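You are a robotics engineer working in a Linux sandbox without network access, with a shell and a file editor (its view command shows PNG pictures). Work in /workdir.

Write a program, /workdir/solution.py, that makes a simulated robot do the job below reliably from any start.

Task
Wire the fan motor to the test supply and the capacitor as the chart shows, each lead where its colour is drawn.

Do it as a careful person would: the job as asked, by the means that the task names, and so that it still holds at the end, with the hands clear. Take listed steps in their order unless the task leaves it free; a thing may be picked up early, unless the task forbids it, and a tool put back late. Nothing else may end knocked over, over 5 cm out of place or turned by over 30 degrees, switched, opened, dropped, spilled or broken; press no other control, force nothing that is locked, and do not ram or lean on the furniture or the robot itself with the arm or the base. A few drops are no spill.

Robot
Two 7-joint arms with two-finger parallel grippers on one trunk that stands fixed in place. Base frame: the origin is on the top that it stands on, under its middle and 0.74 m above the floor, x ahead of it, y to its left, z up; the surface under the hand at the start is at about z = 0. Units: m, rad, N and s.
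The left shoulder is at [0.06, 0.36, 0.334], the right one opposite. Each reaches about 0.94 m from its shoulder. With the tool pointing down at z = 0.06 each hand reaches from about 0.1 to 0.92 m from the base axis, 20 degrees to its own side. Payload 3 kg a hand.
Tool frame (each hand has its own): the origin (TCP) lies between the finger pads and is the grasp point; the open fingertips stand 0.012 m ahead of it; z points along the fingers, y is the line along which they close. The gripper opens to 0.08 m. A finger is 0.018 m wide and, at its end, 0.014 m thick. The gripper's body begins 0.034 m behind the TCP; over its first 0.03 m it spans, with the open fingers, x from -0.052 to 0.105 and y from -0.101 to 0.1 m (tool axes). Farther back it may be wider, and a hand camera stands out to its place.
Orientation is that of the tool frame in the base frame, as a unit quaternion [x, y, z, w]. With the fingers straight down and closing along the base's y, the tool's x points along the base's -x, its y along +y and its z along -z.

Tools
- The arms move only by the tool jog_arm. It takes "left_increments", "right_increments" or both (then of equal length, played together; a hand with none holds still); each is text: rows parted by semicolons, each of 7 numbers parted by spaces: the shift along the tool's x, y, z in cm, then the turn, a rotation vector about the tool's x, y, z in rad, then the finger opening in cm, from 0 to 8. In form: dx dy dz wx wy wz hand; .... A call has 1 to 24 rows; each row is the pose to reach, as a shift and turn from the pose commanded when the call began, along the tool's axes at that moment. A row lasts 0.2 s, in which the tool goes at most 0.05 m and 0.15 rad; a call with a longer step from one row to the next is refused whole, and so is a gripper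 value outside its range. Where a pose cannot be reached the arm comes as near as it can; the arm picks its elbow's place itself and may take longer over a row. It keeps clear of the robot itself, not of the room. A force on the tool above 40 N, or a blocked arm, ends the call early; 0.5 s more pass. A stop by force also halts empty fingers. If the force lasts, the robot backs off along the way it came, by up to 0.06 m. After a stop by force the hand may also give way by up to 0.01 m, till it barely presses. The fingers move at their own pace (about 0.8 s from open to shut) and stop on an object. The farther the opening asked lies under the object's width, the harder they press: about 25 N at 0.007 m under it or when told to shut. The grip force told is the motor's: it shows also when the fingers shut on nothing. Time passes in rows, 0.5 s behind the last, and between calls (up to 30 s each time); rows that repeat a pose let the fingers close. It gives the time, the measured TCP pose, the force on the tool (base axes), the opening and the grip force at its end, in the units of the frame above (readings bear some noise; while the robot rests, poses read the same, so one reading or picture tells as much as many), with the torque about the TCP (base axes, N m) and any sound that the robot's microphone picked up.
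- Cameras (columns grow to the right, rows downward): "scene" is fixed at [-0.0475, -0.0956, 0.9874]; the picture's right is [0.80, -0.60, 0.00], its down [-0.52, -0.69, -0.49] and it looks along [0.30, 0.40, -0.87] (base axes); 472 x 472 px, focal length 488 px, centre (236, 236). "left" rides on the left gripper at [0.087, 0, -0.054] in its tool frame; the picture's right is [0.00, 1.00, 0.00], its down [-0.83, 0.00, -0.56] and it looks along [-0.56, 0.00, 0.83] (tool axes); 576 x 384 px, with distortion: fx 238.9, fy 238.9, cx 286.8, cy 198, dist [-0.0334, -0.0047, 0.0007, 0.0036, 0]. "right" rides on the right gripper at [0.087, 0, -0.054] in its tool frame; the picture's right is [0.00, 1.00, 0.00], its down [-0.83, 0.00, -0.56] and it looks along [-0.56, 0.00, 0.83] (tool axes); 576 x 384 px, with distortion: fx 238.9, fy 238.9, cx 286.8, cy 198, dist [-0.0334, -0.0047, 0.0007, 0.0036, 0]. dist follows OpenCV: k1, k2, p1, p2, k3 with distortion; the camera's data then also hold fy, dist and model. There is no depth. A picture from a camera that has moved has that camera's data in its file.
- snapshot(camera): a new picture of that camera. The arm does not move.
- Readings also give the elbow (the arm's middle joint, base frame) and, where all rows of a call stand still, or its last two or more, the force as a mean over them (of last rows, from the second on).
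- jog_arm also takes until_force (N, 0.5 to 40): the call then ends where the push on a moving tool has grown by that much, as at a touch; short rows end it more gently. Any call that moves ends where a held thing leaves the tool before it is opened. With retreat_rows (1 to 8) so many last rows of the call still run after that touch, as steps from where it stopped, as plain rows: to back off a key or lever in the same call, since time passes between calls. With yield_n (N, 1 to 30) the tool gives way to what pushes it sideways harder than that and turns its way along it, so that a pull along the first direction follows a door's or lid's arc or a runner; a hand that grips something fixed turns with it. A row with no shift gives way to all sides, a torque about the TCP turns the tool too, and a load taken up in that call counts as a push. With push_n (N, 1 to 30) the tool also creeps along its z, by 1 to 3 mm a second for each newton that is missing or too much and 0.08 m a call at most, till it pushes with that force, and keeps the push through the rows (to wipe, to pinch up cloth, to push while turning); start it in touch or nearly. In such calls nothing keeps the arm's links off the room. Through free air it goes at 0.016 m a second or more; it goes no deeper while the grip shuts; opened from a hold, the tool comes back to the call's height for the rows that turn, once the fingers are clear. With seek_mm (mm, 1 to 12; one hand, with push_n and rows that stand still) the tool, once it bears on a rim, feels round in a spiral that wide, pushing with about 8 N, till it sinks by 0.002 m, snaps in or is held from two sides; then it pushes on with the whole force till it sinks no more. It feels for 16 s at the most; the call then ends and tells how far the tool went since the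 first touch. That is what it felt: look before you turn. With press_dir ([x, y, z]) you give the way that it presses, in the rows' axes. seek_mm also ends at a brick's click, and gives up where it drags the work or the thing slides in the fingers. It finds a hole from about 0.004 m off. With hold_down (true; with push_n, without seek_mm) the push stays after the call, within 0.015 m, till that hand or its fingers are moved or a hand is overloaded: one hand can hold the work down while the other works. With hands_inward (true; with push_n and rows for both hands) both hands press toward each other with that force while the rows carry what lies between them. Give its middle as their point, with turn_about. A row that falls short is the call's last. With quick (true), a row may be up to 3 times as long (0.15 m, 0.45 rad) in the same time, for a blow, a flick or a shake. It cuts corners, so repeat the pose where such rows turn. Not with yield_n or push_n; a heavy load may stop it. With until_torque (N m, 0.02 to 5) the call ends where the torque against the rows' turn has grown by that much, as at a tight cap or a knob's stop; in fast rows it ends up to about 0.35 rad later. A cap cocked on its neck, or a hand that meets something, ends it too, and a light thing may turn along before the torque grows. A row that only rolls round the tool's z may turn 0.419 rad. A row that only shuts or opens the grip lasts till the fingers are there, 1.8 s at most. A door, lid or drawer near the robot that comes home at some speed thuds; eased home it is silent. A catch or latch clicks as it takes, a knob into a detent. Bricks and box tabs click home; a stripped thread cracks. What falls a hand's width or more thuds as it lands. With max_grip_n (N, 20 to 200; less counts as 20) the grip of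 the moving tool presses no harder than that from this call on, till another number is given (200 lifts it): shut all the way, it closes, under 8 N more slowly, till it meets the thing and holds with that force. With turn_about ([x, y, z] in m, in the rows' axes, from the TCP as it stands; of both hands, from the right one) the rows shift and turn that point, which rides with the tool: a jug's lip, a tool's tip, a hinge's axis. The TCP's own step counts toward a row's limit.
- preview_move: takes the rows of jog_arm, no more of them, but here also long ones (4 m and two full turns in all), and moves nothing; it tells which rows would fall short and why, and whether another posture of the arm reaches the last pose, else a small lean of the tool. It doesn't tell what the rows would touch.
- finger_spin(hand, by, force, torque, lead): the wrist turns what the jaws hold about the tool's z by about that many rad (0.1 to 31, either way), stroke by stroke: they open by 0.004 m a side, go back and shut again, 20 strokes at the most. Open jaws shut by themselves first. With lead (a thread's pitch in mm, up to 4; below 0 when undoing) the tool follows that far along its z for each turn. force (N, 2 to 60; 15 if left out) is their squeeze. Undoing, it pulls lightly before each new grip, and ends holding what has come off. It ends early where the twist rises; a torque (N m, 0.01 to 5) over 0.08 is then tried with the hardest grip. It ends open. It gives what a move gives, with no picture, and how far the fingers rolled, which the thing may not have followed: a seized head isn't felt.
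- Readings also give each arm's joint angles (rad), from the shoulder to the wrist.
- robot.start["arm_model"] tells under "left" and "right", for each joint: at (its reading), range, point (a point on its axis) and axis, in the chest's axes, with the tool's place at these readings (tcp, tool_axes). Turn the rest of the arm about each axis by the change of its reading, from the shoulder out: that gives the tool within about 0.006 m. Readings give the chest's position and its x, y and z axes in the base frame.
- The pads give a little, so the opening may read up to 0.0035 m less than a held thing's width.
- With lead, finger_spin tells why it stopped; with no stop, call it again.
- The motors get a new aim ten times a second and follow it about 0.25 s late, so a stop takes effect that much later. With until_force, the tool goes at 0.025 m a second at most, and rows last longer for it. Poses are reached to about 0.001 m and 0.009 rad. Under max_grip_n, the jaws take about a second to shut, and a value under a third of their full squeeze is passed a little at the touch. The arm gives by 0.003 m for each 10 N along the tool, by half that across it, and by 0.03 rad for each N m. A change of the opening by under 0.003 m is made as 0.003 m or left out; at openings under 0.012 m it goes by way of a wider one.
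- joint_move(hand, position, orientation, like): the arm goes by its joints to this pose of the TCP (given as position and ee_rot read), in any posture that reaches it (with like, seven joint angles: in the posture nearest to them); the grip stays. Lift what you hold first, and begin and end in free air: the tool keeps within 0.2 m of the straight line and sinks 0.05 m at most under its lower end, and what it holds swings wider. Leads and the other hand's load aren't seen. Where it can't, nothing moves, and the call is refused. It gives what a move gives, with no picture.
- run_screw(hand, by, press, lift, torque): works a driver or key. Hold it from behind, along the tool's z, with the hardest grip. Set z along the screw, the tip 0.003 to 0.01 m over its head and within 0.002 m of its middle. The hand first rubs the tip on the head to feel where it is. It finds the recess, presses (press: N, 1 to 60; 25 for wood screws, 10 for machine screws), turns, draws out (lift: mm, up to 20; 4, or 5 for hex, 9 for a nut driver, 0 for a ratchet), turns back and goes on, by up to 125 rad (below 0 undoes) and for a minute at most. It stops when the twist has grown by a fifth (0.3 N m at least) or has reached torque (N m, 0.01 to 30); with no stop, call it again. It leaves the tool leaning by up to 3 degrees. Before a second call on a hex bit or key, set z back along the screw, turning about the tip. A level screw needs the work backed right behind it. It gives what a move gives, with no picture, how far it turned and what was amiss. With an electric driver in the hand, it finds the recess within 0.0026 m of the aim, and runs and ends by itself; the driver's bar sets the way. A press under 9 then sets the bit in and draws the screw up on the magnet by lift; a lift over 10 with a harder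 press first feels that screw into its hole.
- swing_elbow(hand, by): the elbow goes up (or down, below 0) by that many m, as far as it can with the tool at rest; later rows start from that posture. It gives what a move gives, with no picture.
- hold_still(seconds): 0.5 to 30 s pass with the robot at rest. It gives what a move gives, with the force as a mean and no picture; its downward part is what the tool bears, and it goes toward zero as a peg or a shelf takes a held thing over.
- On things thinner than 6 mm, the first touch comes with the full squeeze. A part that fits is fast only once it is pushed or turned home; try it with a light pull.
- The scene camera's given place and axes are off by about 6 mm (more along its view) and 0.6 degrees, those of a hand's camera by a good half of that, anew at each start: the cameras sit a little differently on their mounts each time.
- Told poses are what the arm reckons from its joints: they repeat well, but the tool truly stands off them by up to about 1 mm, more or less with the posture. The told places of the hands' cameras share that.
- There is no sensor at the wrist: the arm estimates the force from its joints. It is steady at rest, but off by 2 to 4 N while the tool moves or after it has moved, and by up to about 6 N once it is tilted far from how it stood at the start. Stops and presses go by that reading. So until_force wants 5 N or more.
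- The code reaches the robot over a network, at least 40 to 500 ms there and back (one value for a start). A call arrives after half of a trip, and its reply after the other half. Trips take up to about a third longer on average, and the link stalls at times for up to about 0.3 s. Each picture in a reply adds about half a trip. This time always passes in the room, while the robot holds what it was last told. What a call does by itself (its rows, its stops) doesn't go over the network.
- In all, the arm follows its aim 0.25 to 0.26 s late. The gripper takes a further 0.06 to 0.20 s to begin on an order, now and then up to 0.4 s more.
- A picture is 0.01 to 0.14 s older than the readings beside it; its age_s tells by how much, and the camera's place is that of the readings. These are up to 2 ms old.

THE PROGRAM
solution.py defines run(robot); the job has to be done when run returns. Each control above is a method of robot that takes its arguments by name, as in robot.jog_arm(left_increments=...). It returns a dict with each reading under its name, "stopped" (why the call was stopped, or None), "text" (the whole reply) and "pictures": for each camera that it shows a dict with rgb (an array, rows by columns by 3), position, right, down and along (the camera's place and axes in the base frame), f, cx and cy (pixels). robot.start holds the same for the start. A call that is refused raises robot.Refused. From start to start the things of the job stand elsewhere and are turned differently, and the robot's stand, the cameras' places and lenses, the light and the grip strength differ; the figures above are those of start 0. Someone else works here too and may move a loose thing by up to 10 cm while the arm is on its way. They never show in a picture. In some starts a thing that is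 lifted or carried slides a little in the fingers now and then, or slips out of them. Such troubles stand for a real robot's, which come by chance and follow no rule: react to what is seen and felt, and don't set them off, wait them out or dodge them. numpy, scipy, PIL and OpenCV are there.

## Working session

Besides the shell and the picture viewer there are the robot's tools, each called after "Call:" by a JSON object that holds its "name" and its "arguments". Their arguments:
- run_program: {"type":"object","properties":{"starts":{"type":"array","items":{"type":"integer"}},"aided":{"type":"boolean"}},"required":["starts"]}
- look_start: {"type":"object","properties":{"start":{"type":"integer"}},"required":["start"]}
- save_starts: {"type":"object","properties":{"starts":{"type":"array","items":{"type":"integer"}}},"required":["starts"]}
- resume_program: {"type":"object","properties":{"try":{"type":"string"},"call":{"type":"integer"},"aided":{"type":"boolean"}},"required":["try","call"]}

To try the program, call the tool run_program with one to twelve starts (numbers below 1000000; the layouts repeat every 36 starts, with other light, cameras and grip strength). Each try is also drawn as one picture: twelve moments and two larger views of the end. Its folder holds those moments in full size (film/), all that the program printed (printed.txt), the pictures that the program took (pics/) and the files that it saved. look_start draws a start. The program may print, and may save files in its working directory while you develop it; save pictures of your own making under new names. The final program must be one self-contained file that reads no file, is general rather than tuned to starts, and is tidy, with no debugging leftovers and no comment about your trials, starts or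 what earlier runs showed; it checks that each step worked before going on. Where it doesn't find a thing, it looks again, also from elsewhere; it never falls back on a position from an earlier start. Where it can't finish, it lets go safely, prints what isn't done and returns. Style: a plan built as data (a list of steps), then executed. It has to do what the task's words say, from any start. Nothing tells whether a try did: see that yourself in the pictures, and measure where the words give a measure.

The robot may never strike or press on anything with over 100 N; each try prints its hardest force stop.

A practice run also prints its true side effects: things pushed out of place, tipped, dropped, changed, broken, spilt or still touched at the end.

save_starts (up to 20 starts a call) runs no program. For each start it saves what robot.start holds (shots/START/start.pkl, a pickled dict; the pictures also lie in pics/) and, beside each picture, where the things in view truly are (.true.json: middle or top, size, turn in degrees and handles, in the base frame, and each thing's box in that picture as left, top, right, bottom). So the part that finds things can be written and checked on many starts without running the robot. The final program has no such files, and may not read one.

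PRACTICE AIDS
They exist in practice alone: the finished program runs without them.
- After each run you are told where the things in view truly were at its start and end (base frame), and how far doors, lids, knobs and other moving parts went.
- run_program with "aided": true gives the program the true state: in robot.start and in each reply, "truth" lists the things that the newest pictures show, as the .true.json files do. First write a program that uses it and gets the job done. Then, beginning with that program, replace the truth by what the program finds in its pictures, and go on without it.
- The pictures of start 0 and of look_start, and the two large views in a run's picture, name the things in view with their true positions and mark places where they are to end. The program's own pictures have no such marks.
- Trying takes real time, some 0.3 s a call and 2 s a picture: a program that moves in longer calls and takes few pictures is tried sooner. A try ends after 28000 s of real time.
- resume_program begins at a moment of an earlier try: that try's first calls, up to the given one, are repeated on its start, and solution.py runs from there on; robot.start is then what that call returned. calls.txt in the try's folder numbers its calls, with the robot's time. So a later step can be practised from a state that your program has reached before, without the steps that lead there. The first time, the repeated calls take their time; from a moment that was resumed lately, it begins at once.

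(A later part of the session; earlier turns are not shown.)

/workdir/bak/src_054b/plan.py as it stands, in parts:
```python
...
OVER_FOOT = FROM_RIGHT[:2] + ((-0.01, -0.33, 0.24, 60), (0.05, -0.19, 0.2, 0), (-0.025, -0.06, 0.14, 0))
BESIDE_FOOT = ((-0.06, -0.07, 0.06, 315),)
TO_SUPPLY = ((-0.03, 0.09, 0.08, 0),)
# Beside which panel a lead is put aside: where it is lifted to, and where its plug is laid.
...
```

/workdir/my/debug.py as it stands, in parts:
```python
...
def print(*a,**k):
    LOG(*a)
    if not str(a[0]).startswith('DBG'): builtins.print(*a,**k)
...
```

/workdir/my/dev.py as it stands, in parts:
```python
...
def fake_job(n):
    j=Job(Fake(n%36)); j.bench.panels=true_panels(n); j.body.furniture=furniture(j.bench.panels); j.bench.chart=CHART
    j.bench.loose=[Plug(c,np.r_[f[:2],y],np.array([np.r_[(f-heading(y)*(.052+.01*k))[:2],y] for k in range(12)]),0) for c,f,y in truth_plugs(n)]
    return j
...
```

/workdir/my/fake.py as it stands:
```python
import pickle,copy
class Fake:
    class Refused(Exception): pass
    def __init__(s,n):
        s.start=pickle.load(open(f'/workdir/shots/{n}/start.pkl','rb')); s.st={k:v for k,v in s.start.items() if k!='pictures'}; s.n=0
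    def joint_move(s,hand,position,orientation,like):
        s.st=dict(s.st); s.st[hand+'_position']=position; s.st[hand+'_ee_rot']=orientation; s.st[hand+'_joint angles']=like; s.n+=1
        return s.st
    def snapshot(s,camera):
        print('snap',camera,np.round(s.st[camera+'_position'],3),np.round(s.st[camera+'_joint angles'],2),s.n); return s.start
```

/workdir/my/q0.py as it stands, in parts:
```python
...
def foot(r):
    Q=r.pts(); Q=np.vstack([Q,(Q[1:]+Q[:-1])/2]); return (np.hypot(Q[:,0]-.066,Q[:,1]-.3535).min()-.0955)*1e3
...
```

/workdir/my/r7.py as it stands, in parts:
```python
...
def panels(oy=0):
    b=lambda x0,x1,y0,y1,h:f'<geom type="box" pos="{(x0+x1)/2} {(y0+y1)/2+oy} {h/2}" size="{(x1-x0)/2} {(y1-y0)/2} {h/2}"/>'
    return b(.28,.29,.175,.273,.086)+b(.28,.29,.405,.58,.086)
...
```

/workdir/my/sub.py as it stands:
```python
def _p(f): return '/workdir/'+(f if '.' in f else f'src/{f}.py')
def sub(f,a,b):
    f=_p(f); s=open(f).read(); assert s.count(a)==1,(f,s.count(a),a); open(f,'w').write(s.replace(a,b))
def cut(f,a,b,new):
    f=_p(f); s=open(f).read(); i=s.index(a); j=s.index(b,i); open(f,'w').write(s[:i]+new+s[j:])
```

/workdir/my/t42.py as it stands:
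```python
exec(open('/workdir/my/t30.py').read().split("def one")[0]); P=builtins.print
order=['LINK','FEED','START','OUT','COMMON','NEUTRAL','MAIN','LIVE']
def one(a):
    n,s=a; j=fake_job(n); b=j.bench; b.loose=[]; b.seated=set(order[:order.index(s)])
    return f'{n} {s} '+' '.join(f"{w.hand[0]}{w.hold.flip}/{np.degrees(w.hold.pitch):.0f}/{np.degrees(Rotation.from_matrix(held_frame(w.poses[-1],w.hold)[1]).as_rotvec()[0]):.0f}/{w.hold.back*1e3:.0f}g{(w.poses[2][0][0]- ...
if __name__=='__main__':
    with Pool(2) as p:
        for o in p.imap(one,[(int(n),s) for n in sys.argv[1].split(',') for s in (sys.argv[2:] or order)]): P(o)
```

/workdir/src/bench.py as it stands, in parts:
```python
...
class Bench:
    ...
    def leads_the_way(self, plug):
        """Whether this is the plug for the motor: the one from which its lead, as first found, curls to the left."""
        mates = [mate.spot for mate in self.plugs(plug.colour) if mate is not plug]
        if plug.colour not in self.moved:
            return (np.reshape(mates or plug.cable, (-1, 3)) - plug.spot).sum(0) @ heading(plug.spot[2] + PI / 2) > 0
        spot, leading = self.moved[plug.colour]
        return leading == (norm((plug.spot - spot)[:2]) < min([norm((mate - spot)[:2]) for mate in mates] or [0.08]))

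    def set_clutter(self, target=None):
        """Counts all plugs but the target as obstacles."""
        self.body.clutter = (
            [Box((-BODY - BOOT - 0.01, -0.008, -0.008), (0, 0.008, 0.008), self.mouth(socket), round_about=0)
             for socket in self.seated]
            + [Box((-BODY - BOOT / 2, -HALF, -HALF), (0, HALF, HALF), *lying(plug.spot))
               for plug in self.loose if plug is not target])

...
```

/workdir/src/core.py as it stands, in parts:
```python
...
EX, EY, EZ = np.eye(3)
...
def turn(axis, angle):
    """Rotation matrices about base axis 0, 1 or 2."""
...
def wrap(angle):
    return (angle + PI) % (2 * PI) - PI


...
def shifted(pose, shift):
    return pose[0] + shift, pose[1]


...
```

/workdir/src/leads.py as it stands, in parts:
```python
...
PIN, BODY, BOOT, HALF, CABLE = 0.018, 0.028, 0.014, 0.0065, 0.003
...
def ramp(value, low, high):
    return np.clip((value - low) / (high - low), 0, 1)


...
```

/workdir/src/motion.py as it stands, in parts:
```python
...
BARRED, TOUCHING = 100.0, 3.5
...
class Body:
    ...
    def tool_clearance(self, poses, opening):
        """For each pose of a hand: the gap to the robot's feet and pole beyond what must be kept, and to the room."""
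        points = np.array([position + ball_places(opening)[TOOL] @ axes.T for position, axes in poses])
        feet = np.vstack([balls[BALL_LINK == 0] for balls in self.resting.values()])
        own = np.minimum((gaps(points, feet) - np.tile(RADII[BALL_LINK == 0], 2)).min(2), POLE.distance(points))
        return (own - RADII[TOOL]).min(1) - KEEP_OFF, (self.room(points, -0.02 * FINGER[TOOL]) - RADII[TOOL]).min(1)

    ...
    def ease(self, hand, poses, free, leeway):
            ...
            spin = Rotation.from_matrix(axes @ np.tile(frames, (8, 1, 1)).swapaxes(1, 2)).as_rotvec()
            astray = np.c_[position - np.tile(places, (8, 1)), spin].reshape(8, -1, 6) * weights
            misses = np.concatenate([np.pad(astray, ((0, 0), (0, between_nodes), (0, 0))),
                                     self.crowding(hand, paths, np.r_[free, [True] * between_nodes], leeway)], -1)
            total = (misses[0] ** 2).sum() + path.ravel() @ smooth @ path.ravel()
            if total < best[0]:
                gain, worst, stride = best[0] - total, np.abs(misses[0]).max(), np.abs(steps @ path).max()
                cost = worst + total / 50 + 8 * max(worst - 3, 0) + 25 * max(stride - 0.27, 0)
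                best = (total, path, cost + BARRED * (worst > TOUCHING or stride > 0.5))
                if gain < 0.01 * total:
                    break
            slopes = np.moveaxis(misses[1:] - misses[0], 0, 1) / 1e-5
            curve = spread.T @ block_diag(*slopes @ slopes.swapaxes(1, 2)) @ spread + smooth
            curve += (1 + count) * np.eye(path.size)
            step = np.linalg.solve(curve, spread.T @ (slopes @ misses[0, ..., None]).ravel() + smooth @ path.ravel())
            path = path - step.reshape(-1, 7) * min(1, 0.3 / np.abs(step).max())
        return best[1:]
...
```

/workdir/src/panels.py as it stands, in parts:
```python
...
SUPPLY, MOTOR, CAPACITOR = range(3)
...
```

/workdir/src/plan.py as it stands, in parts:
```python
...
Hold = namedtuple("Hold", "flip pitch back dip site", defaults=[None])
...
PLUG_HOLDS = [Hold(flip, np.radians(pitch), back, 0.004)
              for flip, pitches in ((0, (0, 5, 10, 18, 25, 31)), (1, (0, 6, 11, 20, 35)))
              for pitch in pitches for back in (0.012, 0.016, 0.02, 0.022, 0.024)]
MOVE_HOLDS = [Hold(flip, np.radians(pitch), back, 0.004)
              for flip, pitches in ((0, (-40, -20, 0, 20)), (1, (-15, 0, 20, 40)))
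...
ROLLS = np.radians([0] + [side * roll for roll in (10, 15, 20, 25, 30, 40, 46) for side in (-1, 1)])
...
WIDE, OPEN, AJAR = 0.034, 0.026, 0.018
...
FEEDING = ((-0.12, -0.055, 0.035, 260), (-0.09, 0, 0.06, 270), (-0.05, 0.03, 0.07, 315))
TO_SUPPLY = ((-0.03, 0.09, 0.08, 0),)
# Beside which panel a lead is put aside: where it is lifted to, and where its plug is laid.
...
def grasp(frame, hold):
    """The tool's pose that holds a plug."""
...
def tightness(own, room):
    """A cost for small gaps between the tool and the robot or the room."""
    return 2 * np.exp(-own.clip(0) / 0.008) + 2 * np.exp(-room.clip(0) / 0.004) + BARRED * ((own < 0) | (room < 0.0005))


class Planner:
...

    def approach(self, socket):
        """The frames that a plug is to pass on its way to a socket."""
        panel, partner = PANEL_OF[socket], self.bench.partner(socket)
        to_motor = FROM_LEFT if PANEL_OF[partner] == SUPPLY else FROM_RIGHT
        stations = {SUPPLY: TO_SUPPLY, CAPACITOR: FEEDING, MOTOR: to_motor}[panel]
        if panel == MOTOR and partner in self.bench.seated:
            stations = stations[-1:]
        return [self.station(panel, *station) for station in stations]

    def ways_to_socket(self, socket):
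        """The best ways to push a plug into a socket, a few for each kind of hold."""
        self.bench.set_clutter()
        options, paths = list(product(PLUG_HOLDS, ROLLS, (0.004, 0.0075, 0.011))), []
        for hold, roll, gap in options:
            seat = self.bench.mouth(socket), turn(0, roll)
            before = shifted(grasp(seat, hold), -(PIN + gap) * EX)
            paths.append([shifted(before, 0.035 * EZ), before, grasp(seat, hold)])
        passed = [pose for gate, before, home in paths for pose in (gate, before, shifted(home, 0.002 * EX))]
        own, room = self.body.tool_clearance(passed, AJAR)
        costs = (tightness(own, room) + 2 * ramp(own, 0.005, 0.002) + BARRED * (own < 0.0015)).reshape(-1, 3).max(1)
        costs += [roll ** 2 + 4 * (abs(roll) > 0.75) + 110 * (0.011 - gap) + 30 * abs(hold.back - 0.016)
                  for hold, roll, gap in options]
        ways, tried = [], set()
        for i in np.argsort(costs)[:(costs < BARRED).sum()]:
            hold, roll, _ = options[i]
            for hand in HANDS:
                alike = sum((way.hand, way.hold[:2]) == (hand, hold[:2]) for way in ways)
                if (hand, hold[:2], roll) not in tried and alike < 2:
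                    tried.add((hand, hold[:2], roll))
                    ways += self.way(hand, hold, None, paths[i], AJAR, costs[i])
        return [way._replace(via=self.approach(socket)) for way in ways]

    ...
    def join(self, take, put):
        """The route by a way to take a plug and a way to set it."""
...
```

```bash
cd /workdir
cat > /tmp/e.py <<'EOF'
exec(open('/workdir/my/sub.py').read())
cut('plan','    def ways_to_socket','        ways, tried = [], set()','''    def ways_to_socket(self, socket):
        """The best ways to push a plug into a socket, a few for each kind of hold."""
        self.bench.set_clutter()
        mouth, entries = self.bench.mouth(socket), ENTRIES + SLANTED_ENTRIES * self.cramped()
        options, paths, passed = list(product(PLUG_HOLDS, ROLLS, entries)), [], []
        for hold, roll, (gap, nod) in options:
            home, slanted = grasp((mouth, turn(0, roll)), hold), turn(1, nod) @ turn(0, roll)
            before = grasp((mouth - gap * EX - PIN * slanted[:, 0], slanted), hold)
            paths.append([shifted(before, 0.035 * EZ), before, home])
            passed += paths[-1][:2] + [shifted(home, (0.007 - PIN) * EX), shifted(home, 0.002 * EX)]
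        own, room = self.body.tool_clearance(passed, AJAR)
        costs = (tightness(own, room) + 2 * ramp(own, 0.005, 0.002) + BARRED * (own < 0.0015)).reshape(-1, 4).max(1)
        costs += [roll ** 2 + 4 * (abs(roll) > 0.75) + 110 * (0.011 - gap) + 8 * nod + 30 * abs(hold.back - 0.016)
                  for hold, roll, (gap, nod) in options]
''')
sub('plan','SKEWS = ','''# How far before the socket the pin starts, and how far it points down: that leans the hand away from the foot.
ENTRIES = [(0.004, 0), (0.0075, 0), (0.011, 0)]
SLANTED_ENTRIES = [(0.0025, 0.07), (0.0025, 0.105), (0.004, 0.105), (0.004, 0.14)]
SKEWS = ''')
sub('plan','TO_SUPPLY = ','BESIDE_FOOT = ((-0.06, -0.07, 0.06, 315),)\nTO_SUPPLY = ')
sub('plan','    def approach(self','''    def cramped(self):
        """Whether the panels stand close before the left arm's foot."""
        return bool(self.bench.panels[MOTOR, 0] - self.body.arms["left"].shoulder[0] < 0.175)

    def approach(self''')
sub('plan','CAPACITOR: FEEDING,','CAPACITOR: BESIDE_FOOT if self.cramped() else FEEDING,')
sub('motion','stride > 0.5)','stride > 0.62)')
EOF
python /tmp/e.py
sed -i "s|g{(w.poses\[2\]\[0\]\[0\]-w.poses\[1\]\[0\]\[0\]-PIN)\*1e3:.0f}o|g{(b.mouth(s)[0]-held_frame(w.poses[1],w.hold)[0][0]-PIN)*1e3:.0f}n{np.degrees(angle_between(w.poses[1][1],w.poses[2][1])):.0f}r{j.body.tool_clearance(w.poses,AJAR)[1].min()*1e3:.0f}o|" my/t42.py
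export OMP_NUM_THREADS=1; time python my/t42.py 27,32,4 LINK FEED START OUT; python my/t42.py 27 COMMON NEUTRAL MAIN LIVE | cut -c1-200
```

```text
27 LINK l0/10/-10/20g11n0r10o11:1.1 l0/18/-15/16g11n0r9o13:1.1 l0/5/-10/22g11n0r7o13:1.3 l0/10/-15/20g11n0r8o17:1.3 l1/35/-40/16g11n0r7o35:1.7 l1/20/-15/16g11n0r6o11:1.7 l0/31/-40/24g11n0r9o35:1.7 l0/25/-20/16g11n0r11o14:1.7 l0/18/-20/16g11n0r9o20:1.8 l0/5/-15/24g11n0r6o18:1.8 l0/31/-20/16g11n0r12o10:2.1 l0/0/-10/24g11n0r4o16:2.3 l1/20/-20/24g11n0r9o14:2.3 l0/25/-30/16g11n0r10o28:2.9
27 FEED 
27 START l0/10/-15/16g4n6r3o5:4.3 l0/5/-15/20g2n4r2o5:4.3 l1/0/-10/24g4n6r4o5:4.7 l0/0/-10/24g2n6r4o6:5.0 l0/0/-15/24g2n4r2o7:5.1 l1/0/-15/24g2n4r2o7:5.3 l0/5/-10/20g2n6r5o4:6.0 l1/6/-10/20g2n6r5o3:6.7 l1/11/-10/12g4n6r3o3:7.4
27 OUT r0/10/40/16g4n0r6o6:3.5 r1/6/40/20g4n0r6o5:3.7 r1/11/40/16g4n0r7o5:3.8 r0/5/40/20g4n0r5o6:3.8 r1/0/40/24g4n0r5o6:4.0 r0/18/40/16g2n4r9o5:4.2 r0/0/40/22g7n0r3o5:4.2 r1/0/30/24g2n4r5o6:4.4 r1/6/30/20g4n6r6o6:4.4 r1/20/40/12g2n4r6o6:4.5 r0/0/30/24g4n6r5o7:4.7 r0/10/30/16g4n6r6o5:5.2 r1/11/30/12g2n4r3o5:5.2 r0/5/30/20g4n6r5o7:5.2
32 LINK l0/10/-20/16g2n6r6o5:4.4 l0/10/-25/16g2n4r2o7:5.0 l0/5/-20/20g4n6r3o6:5.2 l0/18/-25/12g2n6r5o5:5.8 l0/5/-15/20g4n8r5o5:6.0 l0/0/-15/24g2n6r1o5:6.0 l0/0/-10/24g4n8r3o3:7.8 l0/25/-30/12g4n6r7o2:7.9
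32 FEED r1/20/40/12g4n0r4o6:4.0 r0/18/30/12g4n6r2o4:5.2 l0/10/25/16g4n6r2o5:6.0 l0/5/20/20g2n6r3o4:7.1 r0/5/20/20g2n6r3o4:7.3 r1/11/46/16g11n0r4o12:7.4 r0/31/40/12g4n6r2o2:7.7 l1/11/46/16g11n0r4o12:8.3 r1/20/46/12g11n0r2o8:9.4 l1/20/46/12g11n0r2o8:10.2 r0/10/25/16g4n6r2o5:10.4
32 START 
32 OUT r1/11/30/20g11n0r11o20:1.8 r1/6/30/24g11n0r10o21:1.9 r1/11/25/20g11n0r11o14:1.9 r0/10/30/22g11n0r12o19:1.9 r1/6/25/22g11n0r8o16:2.0 r0/5/30/24g11n0r9o21:2.0 r1/20/25/16g11n0r10o10:2.2 r0/18/25/16g11n0r9o11:2.4 l0/5/40/24g11n0r7o34:2.4 r0/18/30/16g11n0r9o18:2.5 l1/6/40/24g11n0r10o33:2.5 r1/0/25/24g11n0r5o18:2.5 r0/10/25/20g11n0r9o15:2.5 r1/0/20/24g11n0r5o13:2.5
4 LINK 
4 FEED l0/5/10/24g11n0r6o6:2.2 l0/5/15/24g11n0r6o12:2.2 r0/18/25/22g11n0r9o16:2.5 l0/10/15/20g11n0r8o11:2.9 r0/25/25/16g11n0r11o14:3.1 r1/35/25/12g11n0r8o9:3.5 r0/18/20/16g11n0r9o13:3.6 r0/31/25/16g11n0r12o10:3.7 r0/31/20/12g11n0r8o5:3.9 l0/10/20/20g11n0r6o17:4.5 r0/10/20/20g11n0r6o17:5.0 r0/5/10/24g11n0r6o6:5.2 r1/35/20/12g4n0r7o5:5.3 l0/18/10/12g7n0r5o5:5.3
4 START 
4 OUT l0/10/0/22g11n0r8o23:1.7 r1/11/20/22g11n0r10o49:1.8 r1/6/20/24g11n0r9o50:1.8 l0/5/10/24g11n0r8o38:1.9 r1/6/25/24g11n0r10o56:1.9 l1/6/30/24g11n0r10o63:2.0 r0/5/25/24g11n0r7o56:2.1 r1/11/25/22g11n0r13o55:2.2 r1/20/15/16g11n0r6o39:2.2 r0/5/30/24g11n0r9o63:2.2 l0/18/0/16g11n0r8o19:2.2 r0/10/25/22g11n0r9o55:2.3 r1/0/20/24g11n0r5o53:2.4 r1/0/25/24g11n0r5o59:2.5
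27 COMMON l0/31/0/16g11n0r12o58:0.4 l0/18/0/20g11n0r13o62:0.4 l1/35/0/16g11n0r13o57:0.4 l0/25/0/20g11n0r15o59:0.5 l1/20/0/20g11n0r13o61:0.5 l0/10/0/24g11n0r14o65:0.6 l0/5/10/24g11n0r8o54:1.2 l1/20/-10
27 NEUTRAL l1/35/-10/16g11n0r13o142:0.3 l1/35/0/16g11n0r13o130:0.6 l0/31/-10/24g11n0r10o142:0.7 l0/31/0/24g11n0r10o130:1.0 l1/20/0/16g11n0r3o135:1.4 l1/20/-10/16g11n0r2o148:1.7
27 MAIN l0/10/0/20g11n0r8o31:1.0 l0/25/-10/16g11n0r5o37:1.1 l1/20/-10/16g11n0r6o40:1.1 l0/31/-10/16g11n0r5o34:1.2 l0/18/-10/16g11n0r6o41:1.2 l1/35/-10/16g11n0r5o31:1.4 l0/10/-10/20g11n0r5o44:1.4 l0/5/
27 LIVE l1/35/-10/16g11n0r11o182:0.2 l1/35/-15/16g11n0r12o188:0.3 l0/31/-10/24g11n0r10o182:0.6 l0/31/0/24g11n0r8o169:0.7 l1/20/-40/20g11n0r12o228:0.8 l1/20/0/16g11n0r3o174:1.1 l1/11/-40/16g11n0r5o232:
real	0m42.887s
user	1m3.782s
sys	0m11.583s
```

```bash
cd /workdir; export OMP_NUM_THREADS=1; cat > my/t80.py <<'EOF'
exec(open('/workdir/my/t30.py').read().split("def one")[0]); P=builtins.print
n=int(sys.argv[1]); s=sys.argv[2]; j=fake_job(n); b=j.bench; b.loose=[]; b.seated=set(sys.argv[3].split(','))-{''}; b.set_clutter(); mouth=b.mouth(s)
out=[]
for flip,pitch,roll,back,dip in product((0,1),range(0,33,2),[r*(1 if s in('FEED','OUT') else -1) for r in range(0,62,2)],(8,10,12,14,16,18,20,22,24),(.004,)):
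    hold=Hold(flip,np.radians(pitch),back/1e3,dip); R=turn(0,np.radians(roll)); home=grasp((mouth,R),hold)
    o,r=j.body.tool_clearance([shifted(home,.002*EX),shifted(home,(.007-PIN)*EX)],AJAR)
    if r.min()<0.0005 or o.min()<0: continue
    for nod in (4,6,8,10):
        A=turn(1,np.radians(nod))@R; bf=grasp((mouth-.003*EX-PIN*A[:,0],A),hold)
        o2,r2=j.body.tool_clearance([bf,shifted(bf,.035*EZ),shifted(bf,.008*EX)],AJAR)
        out.append((min(o.min()-.002,o2.min()-.002,r.min(),r2.min()),f'{flip}/{pitch}/{roll}/{back} n{nod} own {(np.r_[o,o2]*1e3).round(1)} room {(np.r_[r,r2]*1e3).round(1)}'))
for nod in (4,6,8,10):
  for v,t in [o for o in sorted(out,reverse=True) if f' n{nod} ' in o[1]][:5]: P(round(v*1e3,1),t)
EOF
python my/t80.py 27 FEED LINK & python my/t80.py 27 START LINK,FEED > /tmp/o; wait; echo; cat /tmp/o; sed -n '/^def furniture/,/^def /p' src/panels.py
```

```text
-1.4 1/10/48/16 n4 own [13.4  2.3  0.6  1.3  5.7] room [0.7 0.7 3.5 3.5 3.7]
-1.8 1/12/46/12 n4 own [13.   1.9  0.2  0.2  4.8] room [1.3 3.7 3.5 3.8 4.1]
-2.8 1/14/46/10 n4 own [12.2  1.3 -0.7 -0.8  4.1] room [0.7 3.5 5.7 6.6 6.1]
-2.8 1/10/46/16 n4 own [12.2  0.6 -0.8  0.1  4.4] room [2.2 1.3 1.4 1.4 1.6]
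-3.2 1/10/48/18 n4 own [12.1  0.6 -1.2  0.2  4.5] room [0.7 0.7 2.2 3.8 3.4]
0.0 1/10/48/16 n6 own [13.4  2.3  2.   2.4  6.6] room [0.7 0.7 3.4 3.4 4. ]
-0.9 1/8/48/20 n6 own [12.7  1.1  2.   2.5  6.4] room [1.  1.  1.1 1.1 1.4]
-1.0 1/12/46/12 n6 own [13.   1.9  1.   1.4  5.8] room [1.3 3.7 3.5 3.5 4.5]
-1.4 1/10/46/16 n6 own [12.2  0.6  0.8  1.3  5.4] room [2.2 1.3 1.2 1.2 2. ]
-1.4 1/10/48/18 n6 own [12.1  0.6  1.   1.4  5.4] room [0.7 0.7 3.5 3.5 3.7]
0.3 1/10/48/16 n8 own [13.4  2.3  3.1  3.8  7.7] room [0.7 0.7 3.3 3.3 4.5]
-0.1 1/12/46/12 n8 own [13.   1.9  2.1  2.7  6.9] room [1.3 3.7 3.5 3.5 5.1]
-0.9 1/14/46/10 n8 own [12.2  1.3  1.1  1.6  6.1] room [0.7 3.5 5.7 5.7 7. ]
-0.9 1/8/48/20 n8 own [12.7  1.1  3.   3.5  7.5] room [1.  1.  0.9 0.9 1.8]
-1.4 1/10/46/16 n8 own [12.2  0.6  1.9  2.5  6.6] room [2.2 1.3 1.2 1.2 2.5]
0.3 1/10/48/16 n10 own [13.4  2.3  4.2  4.6  9. ] room [0.7 0.7 3.4 3.4 5. ]
-0.1 1/12/46/12 n10 own [13.   1.9  3.3  3.7  8.2] room [1.3 3.7 3.7 3.7 5.7]
-0.7 1/14/46/10 n10 own [12.2  1.3  2.3  2.9  7.3] room [0.7 3.5 5.8 5.8 7.6]
-0.9 1/8/48/20 n10 own [12.7  1.1  4.2  4.3  8.8] room [1.  1.  0.9 0.9 2.2]
-1.4 1/10/46/16 n10 own [12.2  0.6  3.1  3.3  7.9] room [2.2 1.3 1.3 1.3 3.1]

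2.1 0/8/-16/18 n4 own [19.   7.7  4.4  6.7 11.2] room [ 2.1  2.1  4.1 28.3  4.1]
2.0 0/10/-16/16 n4 own [18.5  7.3  4.   6.7 10.8] room [ 2.2  2.2  4.1 28.4  4.1]
2.0 0/6/-16/20 n4 own [19.4  8.1  4.8  6.5 11.6] room [ 2.   2.   4.1 28.2  4.1]
2.0 0/8/-16/16 n4 own [20.7  9.4  6.1  8.5 13. ] room [ 2.   2.1  4.  28.2  4. ]
2.0 0/8/-14/16 n4 own [19.1  7.7  4.6  6.6 11.5] room [ 2.   3.1  5.  28.2  5. ]
3.1 0/8/-14/18 n6 own [17.3  5.9  5.5  7.6 12.4] room [ 3.1  3.1  6.2 29.9  6.2]
3.1 1/2/-12/24 n6 own [17.   5.4  5.1  5.5 12.2] room [ 3.4  3.7  4.6 12.6  4.6]
3.1 0/2/-12/24 n6 own [17.   5.4  5.1  5.5 12.2] room [ 3.4  3.7  4.8 30.4  4.8]
3.1 0/10/-14/16 n6 own [16.4  5.5  5.1  7.5 12. ] room [ 3.2  3.2  6.2 28.2  6.2]
3.0 0/6/-14/20 n6 own [17.8  6.3  5.8  7.4 12.8] room [ 3.   3.   6.1 29.9  6.1]
3.4 1/2/-12/24 n8 own [17.   5.4  7.8  7.8 14.9] room [ 3.4  3.7  4.6 10.8  4.6]
3.4 0/2/-12/24 n8 own [17.   5.4  7.8  7.8 14.9] room [ 3.4  3.7  4.4 31.6  4.4]
3.2 0/10/-14/16 n8 own [16.4  5.5  7.8 10.1 14.8] room [ 3.2  3.2  7.  27.9  7. ]
3.1 0/8/-14/18 n8 own [17.3  5.9  8.2 10.  15.2] room [ 3.1  3.1  7.1 29.6  7.1]
3.1 1/4/-12/22 n8 own [16.7  5.1  7.4  8.  14.5] room [ 3.7  3.8  3.8 12.2  3.8]
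3.4 1/2/-12/24 n10 own [17.   5.4 10.  10.2 17.3] room [3.4 3.7 4.6 9.3 4.6]
3.4 0/2/-12/24 n10 own [17.   5.4 10.  10.2 17.3] room [ 3.4  3.7  3.9 32.9  3.9]
3.2 0/10/-14/16 n10 own [16.4  5.5 10.5 12.6 17.6] room [ 3.2  3.2  7.4 27.5  7.4]
3.1 0/8/-14/18 n10 own [17.3  5.9 11.  12.4 18.1] room [ 3.1  3.1  7.5 29.3  7.5]
3.1 1/4/-12/22 n10 own [16.7  5.1 10.1 10.4 17.3] room [ 3.7  3.8  3.8 10.3  3.8]
def furniture(panels):
    """The fixed things round the panels, as obstacles."""
    supply, motor, capacitor = np.c_[panels, np.zeros(3)]
    return [Box((0, -0.055, 0), (0.078, 0.055, 0.126), supply), Box((0, -0.055, 0), (0.14, 0.055, 0.004), supply),
            Box((0, -0.085, 0), (0.028, 0.085, 0.086), motor), Box((0, -0.085, 0), (0.14, 0.085, 0.004), motor),
            Box((0.04, -0.025, 0.04), (0.13, 0.064, 0.13), motor, round_about=1),
            Box((0.05, -0.025, 0), (0.12, 0.064, 0.06), motor), Box((0.08, -0.08, 0.08), (0.09, 0, 0.09), motor),
            Box((0, -0.049, 0), (0.028, 0.049, 0.086), capacitor), Box((0, -0.049, 0), (0.14, 0.049, 0.004), capacitor),
            Box((0.029, -0.024, 0), (0.077, 0.024, 0.135), capacitor, round_about=2),
            Box((0, -0.22, -0.02), (0.3, 0.22, 0), *easel_frame(panels)),
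            Box((0.18, -0.225, 0), (0.33, -0.195, 0.15), motor), Box((0.18, 0.115, 0), (0.33, 0.145, 0.15), motor),
            Box((-2, 0.53, 0), (2, 1, 2), motor), Box((-0.09, -1.3, 0), (0.6, -0.62, 0.15), motor),
            Box((0.14, -1.3, 0), (0.6, -0.59, 0.27), motor)]


def read_chart(view, panels):
```

```bash
cd /workdir; export OMP_NUM_THREADS=1; cat > my/t80.py <<'EOF'
exec(open('/workdir/my/t30.py').read().split("def one")[0]); P=builtins.print
n=int(sys.argv[1]); s=sys.argv[2]; j=fake_job(n); b=j.bench; b.loose=[]; b.seated=set(sys.argv[3].split(','))-{''}; b.set_clutter(); mouth=b.mouth(s)
out={}; sg=1 if s in('FEED','OUT') or len(sys.argv)>4 else -1
for flip,pitch,roll,back,dip in product((0,1),range(-4,33,2),[r*sg for r in range(0,62,2)],(10,12,14,16,18,20,22,24),(.004,.002,0)):
    hold=Hold(flip,np.radians(pitch),back/1e3,dip); R=turn(0,np.radians(roll)); home=grasp((mouth,R),hold)
    o,r=j.body.tool_clearance([shifted(home,.002*EX),shifted(home,(.007-PIN)*EX)],AJAR)
    if r.min()<0.0005 or o.min()<0: continue
    for nod,yaw in ((0,0),(6,0),(9,0),(0,6),(0,-6),(4,4),(4,-4),(6,6),(6,-6)):
        A=turn(2,np.radians(yaw))@turn(1,np.radians(nod))@R; bf=grasp((mouth-.003*EX-PIN*A[:,0],A),hold)
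        o2,r2=j.body.tool_clearance([bf,shifted(bf,.035*EZ),shifted(bf,.008*EX)],AJAR)
        out.setdefault((flip,dip,nod,yaw),[]).append((min(o.min()-.002,o2.min()-.002,r.min(),r2.min()),f'{flip}/{pitch}/{roll}/{back} d{dip} n{nod} y{yaw} own {(np.r_[o,o2]*1e3).round(1)} room {(np.r_[r,r2]*1e3).round(1)}'))
for k in sorted(out):
    v,t=max(out[k])
    if v>-.001: P(round(v*1e3,1),t)
EOF
python my/t80.py 27 FEED LINK & python my/t80.py 27 START LINK,FEED > /tmp/o; wait; echo; grep " 1/" /tmp/o | grep " y0"
```

```text
0.8 1/10/48/14 d0 n4 y4 own [16.3  5.1  2.8  9.6 10.3] room [1.3 3.4 2.4 2.5 4. ]
2.3 1/12/48/12 d0 n6 y0 own [15.5  4.4  4.3  4.8  8.9] room [2.3 3.1 8.3 8.7 8.7]
2.3 1/12/48/12 d0 n6 y6 own [15.5  4.4  6.1 13.1 13.5] room [2.3 3.1 2.9 3.  5.2]
2.3 1/12/48/12 d0 n9 y0 own [15.5  4.4  6.   6.3 10.7] room [ 2.3  3.1  8.7  8.7 10.1]
0.5 1/14/48/10 d0.002 n4 y4 own [14.   3.3  2.5  7.4 10. ] room [1.2 1.5 5.1 6.2 5.1]
1.2 1/12/48/12 d0.002 n6 y0 own [14.8  4.   3.2  3.6  7.9] room [1.3 1.8 7.1 7.1 7.4]
1.3 1/12/48/12 d0.002 n6 y6 own [14.8  4.   5.6 12.2 13.1] room [1.3 1.8 1.5 1.5 3.9]
1.3 1/12/48/12 d0.002 n9 y0 own [14.8  4.   4.9  5.4  9.6] room [1.3 1.8 7.2 7.2 8.7]
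0.0 1/10/48/16 d0.004 n6 y0 own [13.4  2.3  2.   2.4  6.6] room [0.7 0.7 3.4 3.4 4. ]
-0.7 1/14/46/10 d0.004 n6 y6 own [12.2  1.3  3.7  9.  11.3] room [ 0.7  3.5 -0.   0.5  2.4]
0.3 1/10/48/16 d0.004 n9 y0 own [13.4  2.3  3.6  4.1  8.3] room [0.7 0.7 3.4 3.4 4.7]

-0.1 1/-4/0/18 d0 n0 y0 own [23.8 11.4  1.9  2.   9.5] room [ 2.3  8.6  8.9 23.5  8.9]
3.4 1/2/-12/24 d0 n6 y0 own [17.6  6.1  5.4  6.3 12.5] room [ 3.8  3.8  3.8 14.5  3.8]
3.8 1/2/-12/24 d0 n9 y0 own [17.6  6.1  9.6 10.1 16.8] room [ 3.8  3.8  3.8 11.3  3.8]
-0.2 1/-4/0/18 d0.002 n0 y0 own [23.8 11.4  1.9  1.8  9.5] room [ 0.5  7.8  8.2 22.8  8.2]
3.2 1/2/-12/24 d0.002 n6 y0 own [17.3  5.7  5.2  5.9 12.3] room [ 3.7  4.2  4.2 13.5  4.2]
3.7 1/2/-12/24 d0.002 n9 y0 own [17.3  5.7  9.2  9.5 16.4] room [ 3.7  4.2  4.2 10.6  4.2]
3.1 1/2/-12/24 d0.004 n6 y0 own [17.   5.4  5.1  5.5 12.2] room [ 3.4  3.7  4.6 12.6  4.6]
3.4 1/2/-12/24 d0.004 n9 y0 own [17.   5.4  8.9  9.  16.1] room [ 3.4  3.7  4.6 10.   4.6]
```

```bash
cd /workdir; export OMP_NUM_THREADS=1
cat > /tmp/e.py <<'EOF'
exec(open('/workdir/my/sub.py').read())
cut('plan','    def ways_to_socket','        ways, tried = [], set()','''    def ways_to_socket(self, socket):
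        self.bench.set_clutter()
        return self.ways_in(socket, ENTRIES) or self.ways_in(socket, TIGHT_ENTRIES)

    def ways_in(self, socket, options):
        """The best ways to push a plug into a socket, a few for each kind of hold."""
        mouth, paths, passed = self.bench.mouth(socket), [], []
        for hold, roll, gap, nod in options:
            home, slanted = grasp((mouth, turn(0, roll)), hold), turn(1, nod) @ turn(0, roll)
            before = grasp((mouth - gap * EX - PIN * slanted[:, 0], slanted), hold)
            paths.append([shifted(before, 0.035 * EZ), before, home])
            passed += paths[-1][:2] + [shifted(home, (0.007 - PIN) * EX), shifted(home, 0.002 * EX)]
        own, room = np.hstack([self.body.tool_clearance(passed[i:i + 999], AJAR) for i in range(0, len(passed), 999)])
        costs = (tightness(own, room) + 2 * ramp(own, 0.005, 0.002) + BARRED * (own < 0.0015)).reshape(-1, 4).max(1)
        costs += [roll ** 2 + 4 * (abs(roll) > 0.75) + 110 * (0.011 - gap) + 8 * nod + 30 * abs(hold.back - 0.016)
                  + 150 * (0.004 - hold.dip) for hold, roll, gap, nod in options]
''')
sub('plan','hold, roll, _ = options[i]','hold, roll = options[i][:2]')
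cut('plan','ROLLS = ','SKEWS = ','''# Ways into a socket: the hold, the plug's roll, the gap at which the pin starts, and how far it points down till it is in
# the hole. That leans the hand away from the left arm's foot, close before which some sockets may stand.
ENTRIES = list(product(PLUG_HOLDS, np.radians([0] + [s * roll for roll in (10, 15, 20, 25, 30, 40, 46) for s in (-1, 1)]),
                       (0.004, 0.0075, 0.011), [0]))
TIGHT_ENTRIES = list(product(TIGHT_HOLDS, np.radians(range(-48, 49, 4)), [0.003], (0.1, 0.15)))
''')
sub('plan','MOVE_HOLDS = ','''TIGHT_HOLDS = [Hold(*hold) for hold in product((0, 1), np.radians(range(0, 15, 2)), (0.012, 0.018, 0.024), (0, 0.004))]
MOVE_HOLDS = ''')
EOF
python /tmp/e.py;  time python my/t42.py 27 FEED START OUT; time python my/t30.py 10 27 29; cat my/lg2.sh; my/lg2.sh "055_start63" 200 | head -30
```

```text
27 FEED r1/12/48/12g3n6r3o4:11.2 r1/8/48/18g3n6r4o4:11.7 r1/10/44/12g3n6r2o4:12.1 l1/8/48/18g3n6r4o4:13.1 r1/10/48/18g3n6r3o2:13.2 r1/14/48/12g3n6r3o2:13.3
27 START l0/12/-16/12g3n6r2o8:4.4 l0/6/-12/18g3n6r4o6:4.4 l0/14/-16/12g3n6r2o6:4.6 l0/6/-16/18g3n6r2o9:4.6 l0/8/-16/18g3n6r2o7:4.7 l0/2/-12/24g3n6r4o5:4.7 l0/10/-16/18g3n6r2o5:4.7 l1/0/-12/24g3n6r3o7:4.8 l0/0/-12/24g3n6r3o7:4.9 l1/2/-12/24g3n6r4o5:5.0 l0/2/-16/24g3n6r2o8:5.2 l0/4/-16/24g3n6r2o6:5.3 l0/14/-20/12g3n6r2o9:5.3 l0/12/-20/12g3n6r2o11:5.4
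27 OUT r0/10/40/16g4n0r6o6:3.5 r1/6/40/20g4n0r6o5:3.7 r1/11/40/16g4n0r7o5:3.8 r0/5/40/20g4n0r5o6:3.8 r1/0/40/24g4n0r5o6:4.0 r0/0/40/22g7n0r3o5:4.2 l1/11/40/16g4n0r7o5:7.3 l0/10/40/16g4n0r6o6:7.5 l1/0/40/24g4n0r5o6:7.7 l1/6/40/20g4n0r6o5:7.8 r1/11/46/12g11n0r3o8:7.9 r0/10/46/16g11n0r4o6:7.9 l0/5/40/20g4n0r5o6:8.0 r1/6/46/20g11n0r5o6:8.5
10 LIN NONE | STA l1/10/-12:22 213s
27 LIN NONE | STA l1/0/-12:20 | aside l1/40:2 | COM l1/11/-15:4 | MAI l1/20/-10:4 258s
29 LIN STAGE r0/20s:11 | COM l1/11/-15:3 | MAI l1/35/-10:4 104s
#!/bin/bash
# very compact log
for d in /workdir/runs/$1; do echo "== $d"; grep -v "DBG   route\|DBG sweep.*None$\|DBG refused\|swing off\|^panels\|DBG note\|DBG aim\|inspect" $d/log.txt | sed 's/DBG //;s/stopped in row//;s/(\(left\|right\) hand): the force on the tool//;s/the commanded.*//;s/inhand//;s/  */ /g;s/ )\?: it sank.*/ sank/;s/ d\?)\?: the force on.*//;s/ w 0.012[0-9]//;s/ tilt 90//;s/ t [0-9]*\.[0-9]$//;s/-> socket/S/' | cut -c1-${2:-110} | awk '/^GO|^the|^end|^noway/{printf "\n%s", $0; next}{printf " |%s", $0}'; echo; done
== /workdir/runs/055_start63

GO yellow(0.107,0.211,54) r0/20 skew -> (0.430,0.165,60) cost 8.7 t 77 snap 7
there is no way to take the yellow lead to LINK
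GO yellow(0.425,0.165,77) l1/20/-15/16 S cost 19.9 t 245 snap 13 |p12 [-3.7 -0.1 -0.2] [-2 1 1] sunk13.3  |p28 [0.9 0.5 0.6] SNAP[-30 -2 0]  |p15 [0.9 0.4 0.5] SNAP[-16 1 4]  |pE [0.8 0.4 0.4] SNAP[-7 -1 4]  |no hand can get at FEED |no hand can get at START
GO red(0.127,0.766,-113) l1/40 -> (0.441,0.836,-60) cost 2.4 t 404 snap 16
GO black(-0.004,0.694,-70) l1/11/-15/16 S cost 3.5 t 484 snap 19 |p12 [-11.1 -0.9 -2. ] [-1 -2 1] sunk7.8  |p28 [-5. -0.8 -0.4] [-24 0 4]  |p28 [-4.6 -0.7 -0.3] [-27 -1 6]  |pS8 [-0.3 -0.6 -0.2] SNAP[-2 0 -4] |p15 [-0.3 -0.6 -0.2] SNAP[-15 -1 -3]  |pE [-0.3 -0.6 -0.2] SNAP[-9 0 -3] 
GO black(0.124,0.866,67) l1/35/-10/16 S cost 1.8 t 582 snap 21 |p12 [-5.2 -0.3 0.8] [-2 1 2] sunk7.4  |p28 [-0.8 -0.2 0.9] SNAP[-26 -4 -1]  |p15 [-0.8 -0.2 0.8] SNAP[-14 -2 1]  |pE [-0.8 -0.2 0.7] SNAP[-10 -2 1] 
GO red(0.441,0.835,-65) l1/20/-10/16 S cost 4.0 t 638 snap 23 |p12 [-13. 1. 2.3] [-2 0 2] sunk4.7  |p28 [-12.9 1.1 2.4] [-29 0 1]  |p14 [-12.9 1. 2.2] [-15 0 9]  |p14 [-12.8 0.7 1.2] [-14 2 12]  |p14 [-10. 0.1 -1.6] [-13 2 9]  |p14 [-10. 0.1 -1.6] [-16 0 1]  |p14 [-10. 0.1 -1.6] [-16 1 -6]  |p14 [-10. 0.1 -1.6] [-14 0 -14]  |p14 [-10. 0.1 -1.6] [-14 0 -22]  |p14 [-10. 0.1 -1.6] [-14 0 -14]  |p28 [-9.9 0.1 -1.6] [-27 0 -14]  |KNOCK 7 passed its limit at 41 N (the readings [0.1809, 0.5615, 0.0504] [0.494, -0.3603, 0.5958] |pS8 [-10.1 0.2 -1.5] [-2 0 2] |p30 [-9.8 0.2 -1.5] [-31 3 1]  |p28 [-9.8 0.2 -1.5] [-28 1 1]  |p14 [-9.8 0.1 -1.5] [-14 1 -6]  |p14 [-9.8 0.1 -1.5] [-12 0 -14]  |p14 [-9.7 0.1 -1.5] [-14 -2 -22]  |p14 [-9.7 0.1 -1.5] [-12 -1 -13]  |p14 [-9.7 0.1 -1.5] [-14 1 -6]  |p14 [-9.6 0.1 -1.6] [-13 0 1]  |p14 [-6.2 -0.2 -2.6] [-12 -1 5]  |p28 [-5.5 -0.3 -2.6] [-29 0 3]  |pS14 [ 0.1 -0.3 -3.2] SNAP[-1 -1 3] |p15 [ 0.1 -0.4 -3.2] SNAP[-15 -1 2]  |pE [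 0.1 -0.4 -3.2] SNAP[-11 -1 2] 
GO red(0.115,0.824,72) l1/35/-10/16 S cost 1.7 t 786 snap 25 |p12 [-5.9 -0.2 0.9] [-1 0 3] sunk7.7  |p28 [-4.2 -0.6 1.3] [-28 -3 2]  |p28 [-4.2 -0.5 1.3] [-28 -3 2]  |pS8 [-0.6 -0.6 0.5] SNAP[-1 0 2] |p15 [-0.6 -0.5 0.5] SNAP[-15 -3 8]  |pE [-0.6 -0.5 0.4] SNAP[-10 0 6]  |no hand can get at FEED |no hand can get at START
end 881.8 ['COMMON', 'LINK', 'LIVE', 'MAIN', 'NEUTRAL'] |Not wired: START, FEED, OUT
real	0m13.004s
user	0m18.925s
sys	0m1.306s

real	5m18.145s
user	8m41.585s
sys	0m26.508s
```

```bash
cd /workdir; export OMP_NUM_THREADS=1; python - <<'EOF'
exec(open('/workdir/my/dev.py').read())
for n in (10,27,29):
    j=fake_job(n); print(n,' '.join(f"{p.colour[:3]}{'*'*bool(j.bench.leads_the_way(p))}({p.spot[0]:.3f},{p.spot[1]:.3f},{np.degrees(wrap(p.spot[2])):.0f}){len(p.cable)}" for p in j.bench.loose))
EOF
for s in 82 65; do grep "^GO\|^the\|^no\|Not" runs/055_start$s/log.txt | cut -c1-120; done; grep "DBG note" runs/055_start82/log.txt | head -4; ls runs/055_start82 | head; cat my/sn.py
```

```text
10 red(0.351,0.754,-79)12 yel(0.102,0.239,74)12 yel*(0.152,0.224,74)12 blu(0.198,0.135,95)12 blu*(0.250,0.140,95)12
27 bla*(-0.003,0.695,-69)12 bla(0.045,0.713,-69)12 red*(0.127,0.767,-114)12 red(0.174,0.746,-114)12 yel(0.064,0.241,54)12 yel*(0.106,0.210,54)12 blu(0.303,0.184,80)12 blu*(0.355,0.175,80)12
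29 bla*(0.068,0.746,-84)12 bla(0.119,0.752,-84)12 red*(0.192,0.806,-84)12 red(0.244,0.811,-84)12 yel(-0.008,0.250,84)12 yel*(0.043,0.245,84)12 blu(0.257,0.180,94)12
GO yellow(0.150,0.226,73) r1/20  -> (0.429,0.165,60) cost 5.0 t 139 snap 10
GO yellow(0.415,0.170,97) l1/20  -> (0.395,0.110,30) cost 0.6 t 279 snap 14
GO yellow(0.405,0.103,89) l1/0  -> (0.429,0.165,60) cost 0.9 t 352 snap 18
GO yellow(0.423,0.170,77) l1/0  -> (0.370,0.185,30) cost 1.6 t 456 snap 22
GO blue(0.249,0.140,93) l1/20  -> (0.429,0.165,60) cost 2.1 t 519 snap 25
there is no way to take the blue lead to START
there is no way to take the blue lead to START
GO black(0.138,0.759,-88) l1/11/-15/16  -> socket cost 3.5 t 693 snap 30
GO black(0.120,0.869,70) l1/35/-10/16  -> socket cost 1.9 t 799 snap 32
GO red(0.351,0.753,-80) l1/35/-10/16  -> socket cost 4.2 t 857 snap 34
GO red(0.113,0.823,72) l1/35/-10/16  -> socket cost 1.7 t 958 snap 36
there is no way to take the yellow lead to LINK
GO yellow(0.344,0.163,102) l1/20  -> (0.429,0.165,60) cost 2.6 t 1078 snap 41
GO yellow(0.424,0.172,86) l1/20  -> (0.395,0.210,60) cost 1.0 t 1183 snap 45
GO yellow(0.391,0.214,70) l1/40  -> (0.270,0.185,60) cost 1.0 t 1245 snap 49
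GO blue(0.415,0.122,64) l0/0  -> (0.429,0.165,60) cost 1.0 t 1306 snap 52
there is no way to take the blue lead to START
there is no way to take the blue lead to START
Not wired: LINK, START, FEED, OUT
GO yellow(0.045,0.244,84) r0/20 skew -> (0.430,0.164,60) cost 11.2 t 100 snap 8
GO yellow(0.422,0.175,103) l1/20/-15/16  -> socket cost 21.5 t 239 snap 12
no hand can get at FEED
no hand can get at START
GO black(0.066,0.746,-83) l1/11/-15/16  -> socket cost 3.5 t 410 snap 15
GO black(0.118,0.867,71) l1/35/-10/16  -> socket cost 1.9 t 548 snap 17
GO red(0.192,0.804,-83) l1/35/-10/16  -> socket cost 4.0 t 607 snap 19
GO red(0.100,0.813,74) l1/35/-10/16  -> socket cost 1.6 t 710 snap 21
no hand can get at FEED
no hand can get at START
Not wired: START, FEED, OUT
DBG note 10 yel(0.150,0.226,73)28 yel(0.101,0.239,72)28 blu(0.248,0.140,93)9 blu(0.196,0.135,95)17
DBG note 11 yel(0.102,0.238,75)28 yel(0.153,0.223,73)28 blu(0.249,0.138,93)9 blu(0.197,0.134,97)17
DBG note 12 yel(0.416,0.169,97)19 blu(0.248,0.142,97)3
DBG note 13 yel(0.416,0.169,101)28 blu(0.248,0.140,95)11 blu(0.196,0.135,95)15
cal.json
calls.txt
film
film.png
log.txt
pics
printed.txt
snap09.pkl
snap10.pkl
snap11.pkl
import sys,pickle,numpy as np,cv2,glob
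# usage: sn.py run cols scale gamma n n n  -> my/z.png from snapNN.pkl
r=glob.glob('/workdir/runs/'+sys.argv[1]+'*')[0]; cols=int(sys.argv[2]); sc=float(sys.argv[3]); g=float(sys.argv[4])
ims=[]
for n in sys.argv[5:]:
    s=pickle.load(open(f'{r}/snap{int(n):02d}.pkl','rb'))
    im=(255*(np.asarray(s['pic']['rgb'])/255.)**g).astype(np.uint8)[...,::-1]
    im=cv2.resize(im,None,fx=sc,fy=sc,interpolation=cv2.INTER_CUBIC).copy()
    cv2.putText(im,f"{n} t{s['state']['time_s']:.0f}",(5,18),0,.6,(0,255,255),2); ims.append(im)
while len(ims)%cols: ims.append(0*ims[0])
cv2.imwrite('/workdir/my/z.png',np.vstack([np.hstack(ims[i:i+cols]) for i in range(0,len(ims),cols)]))
```

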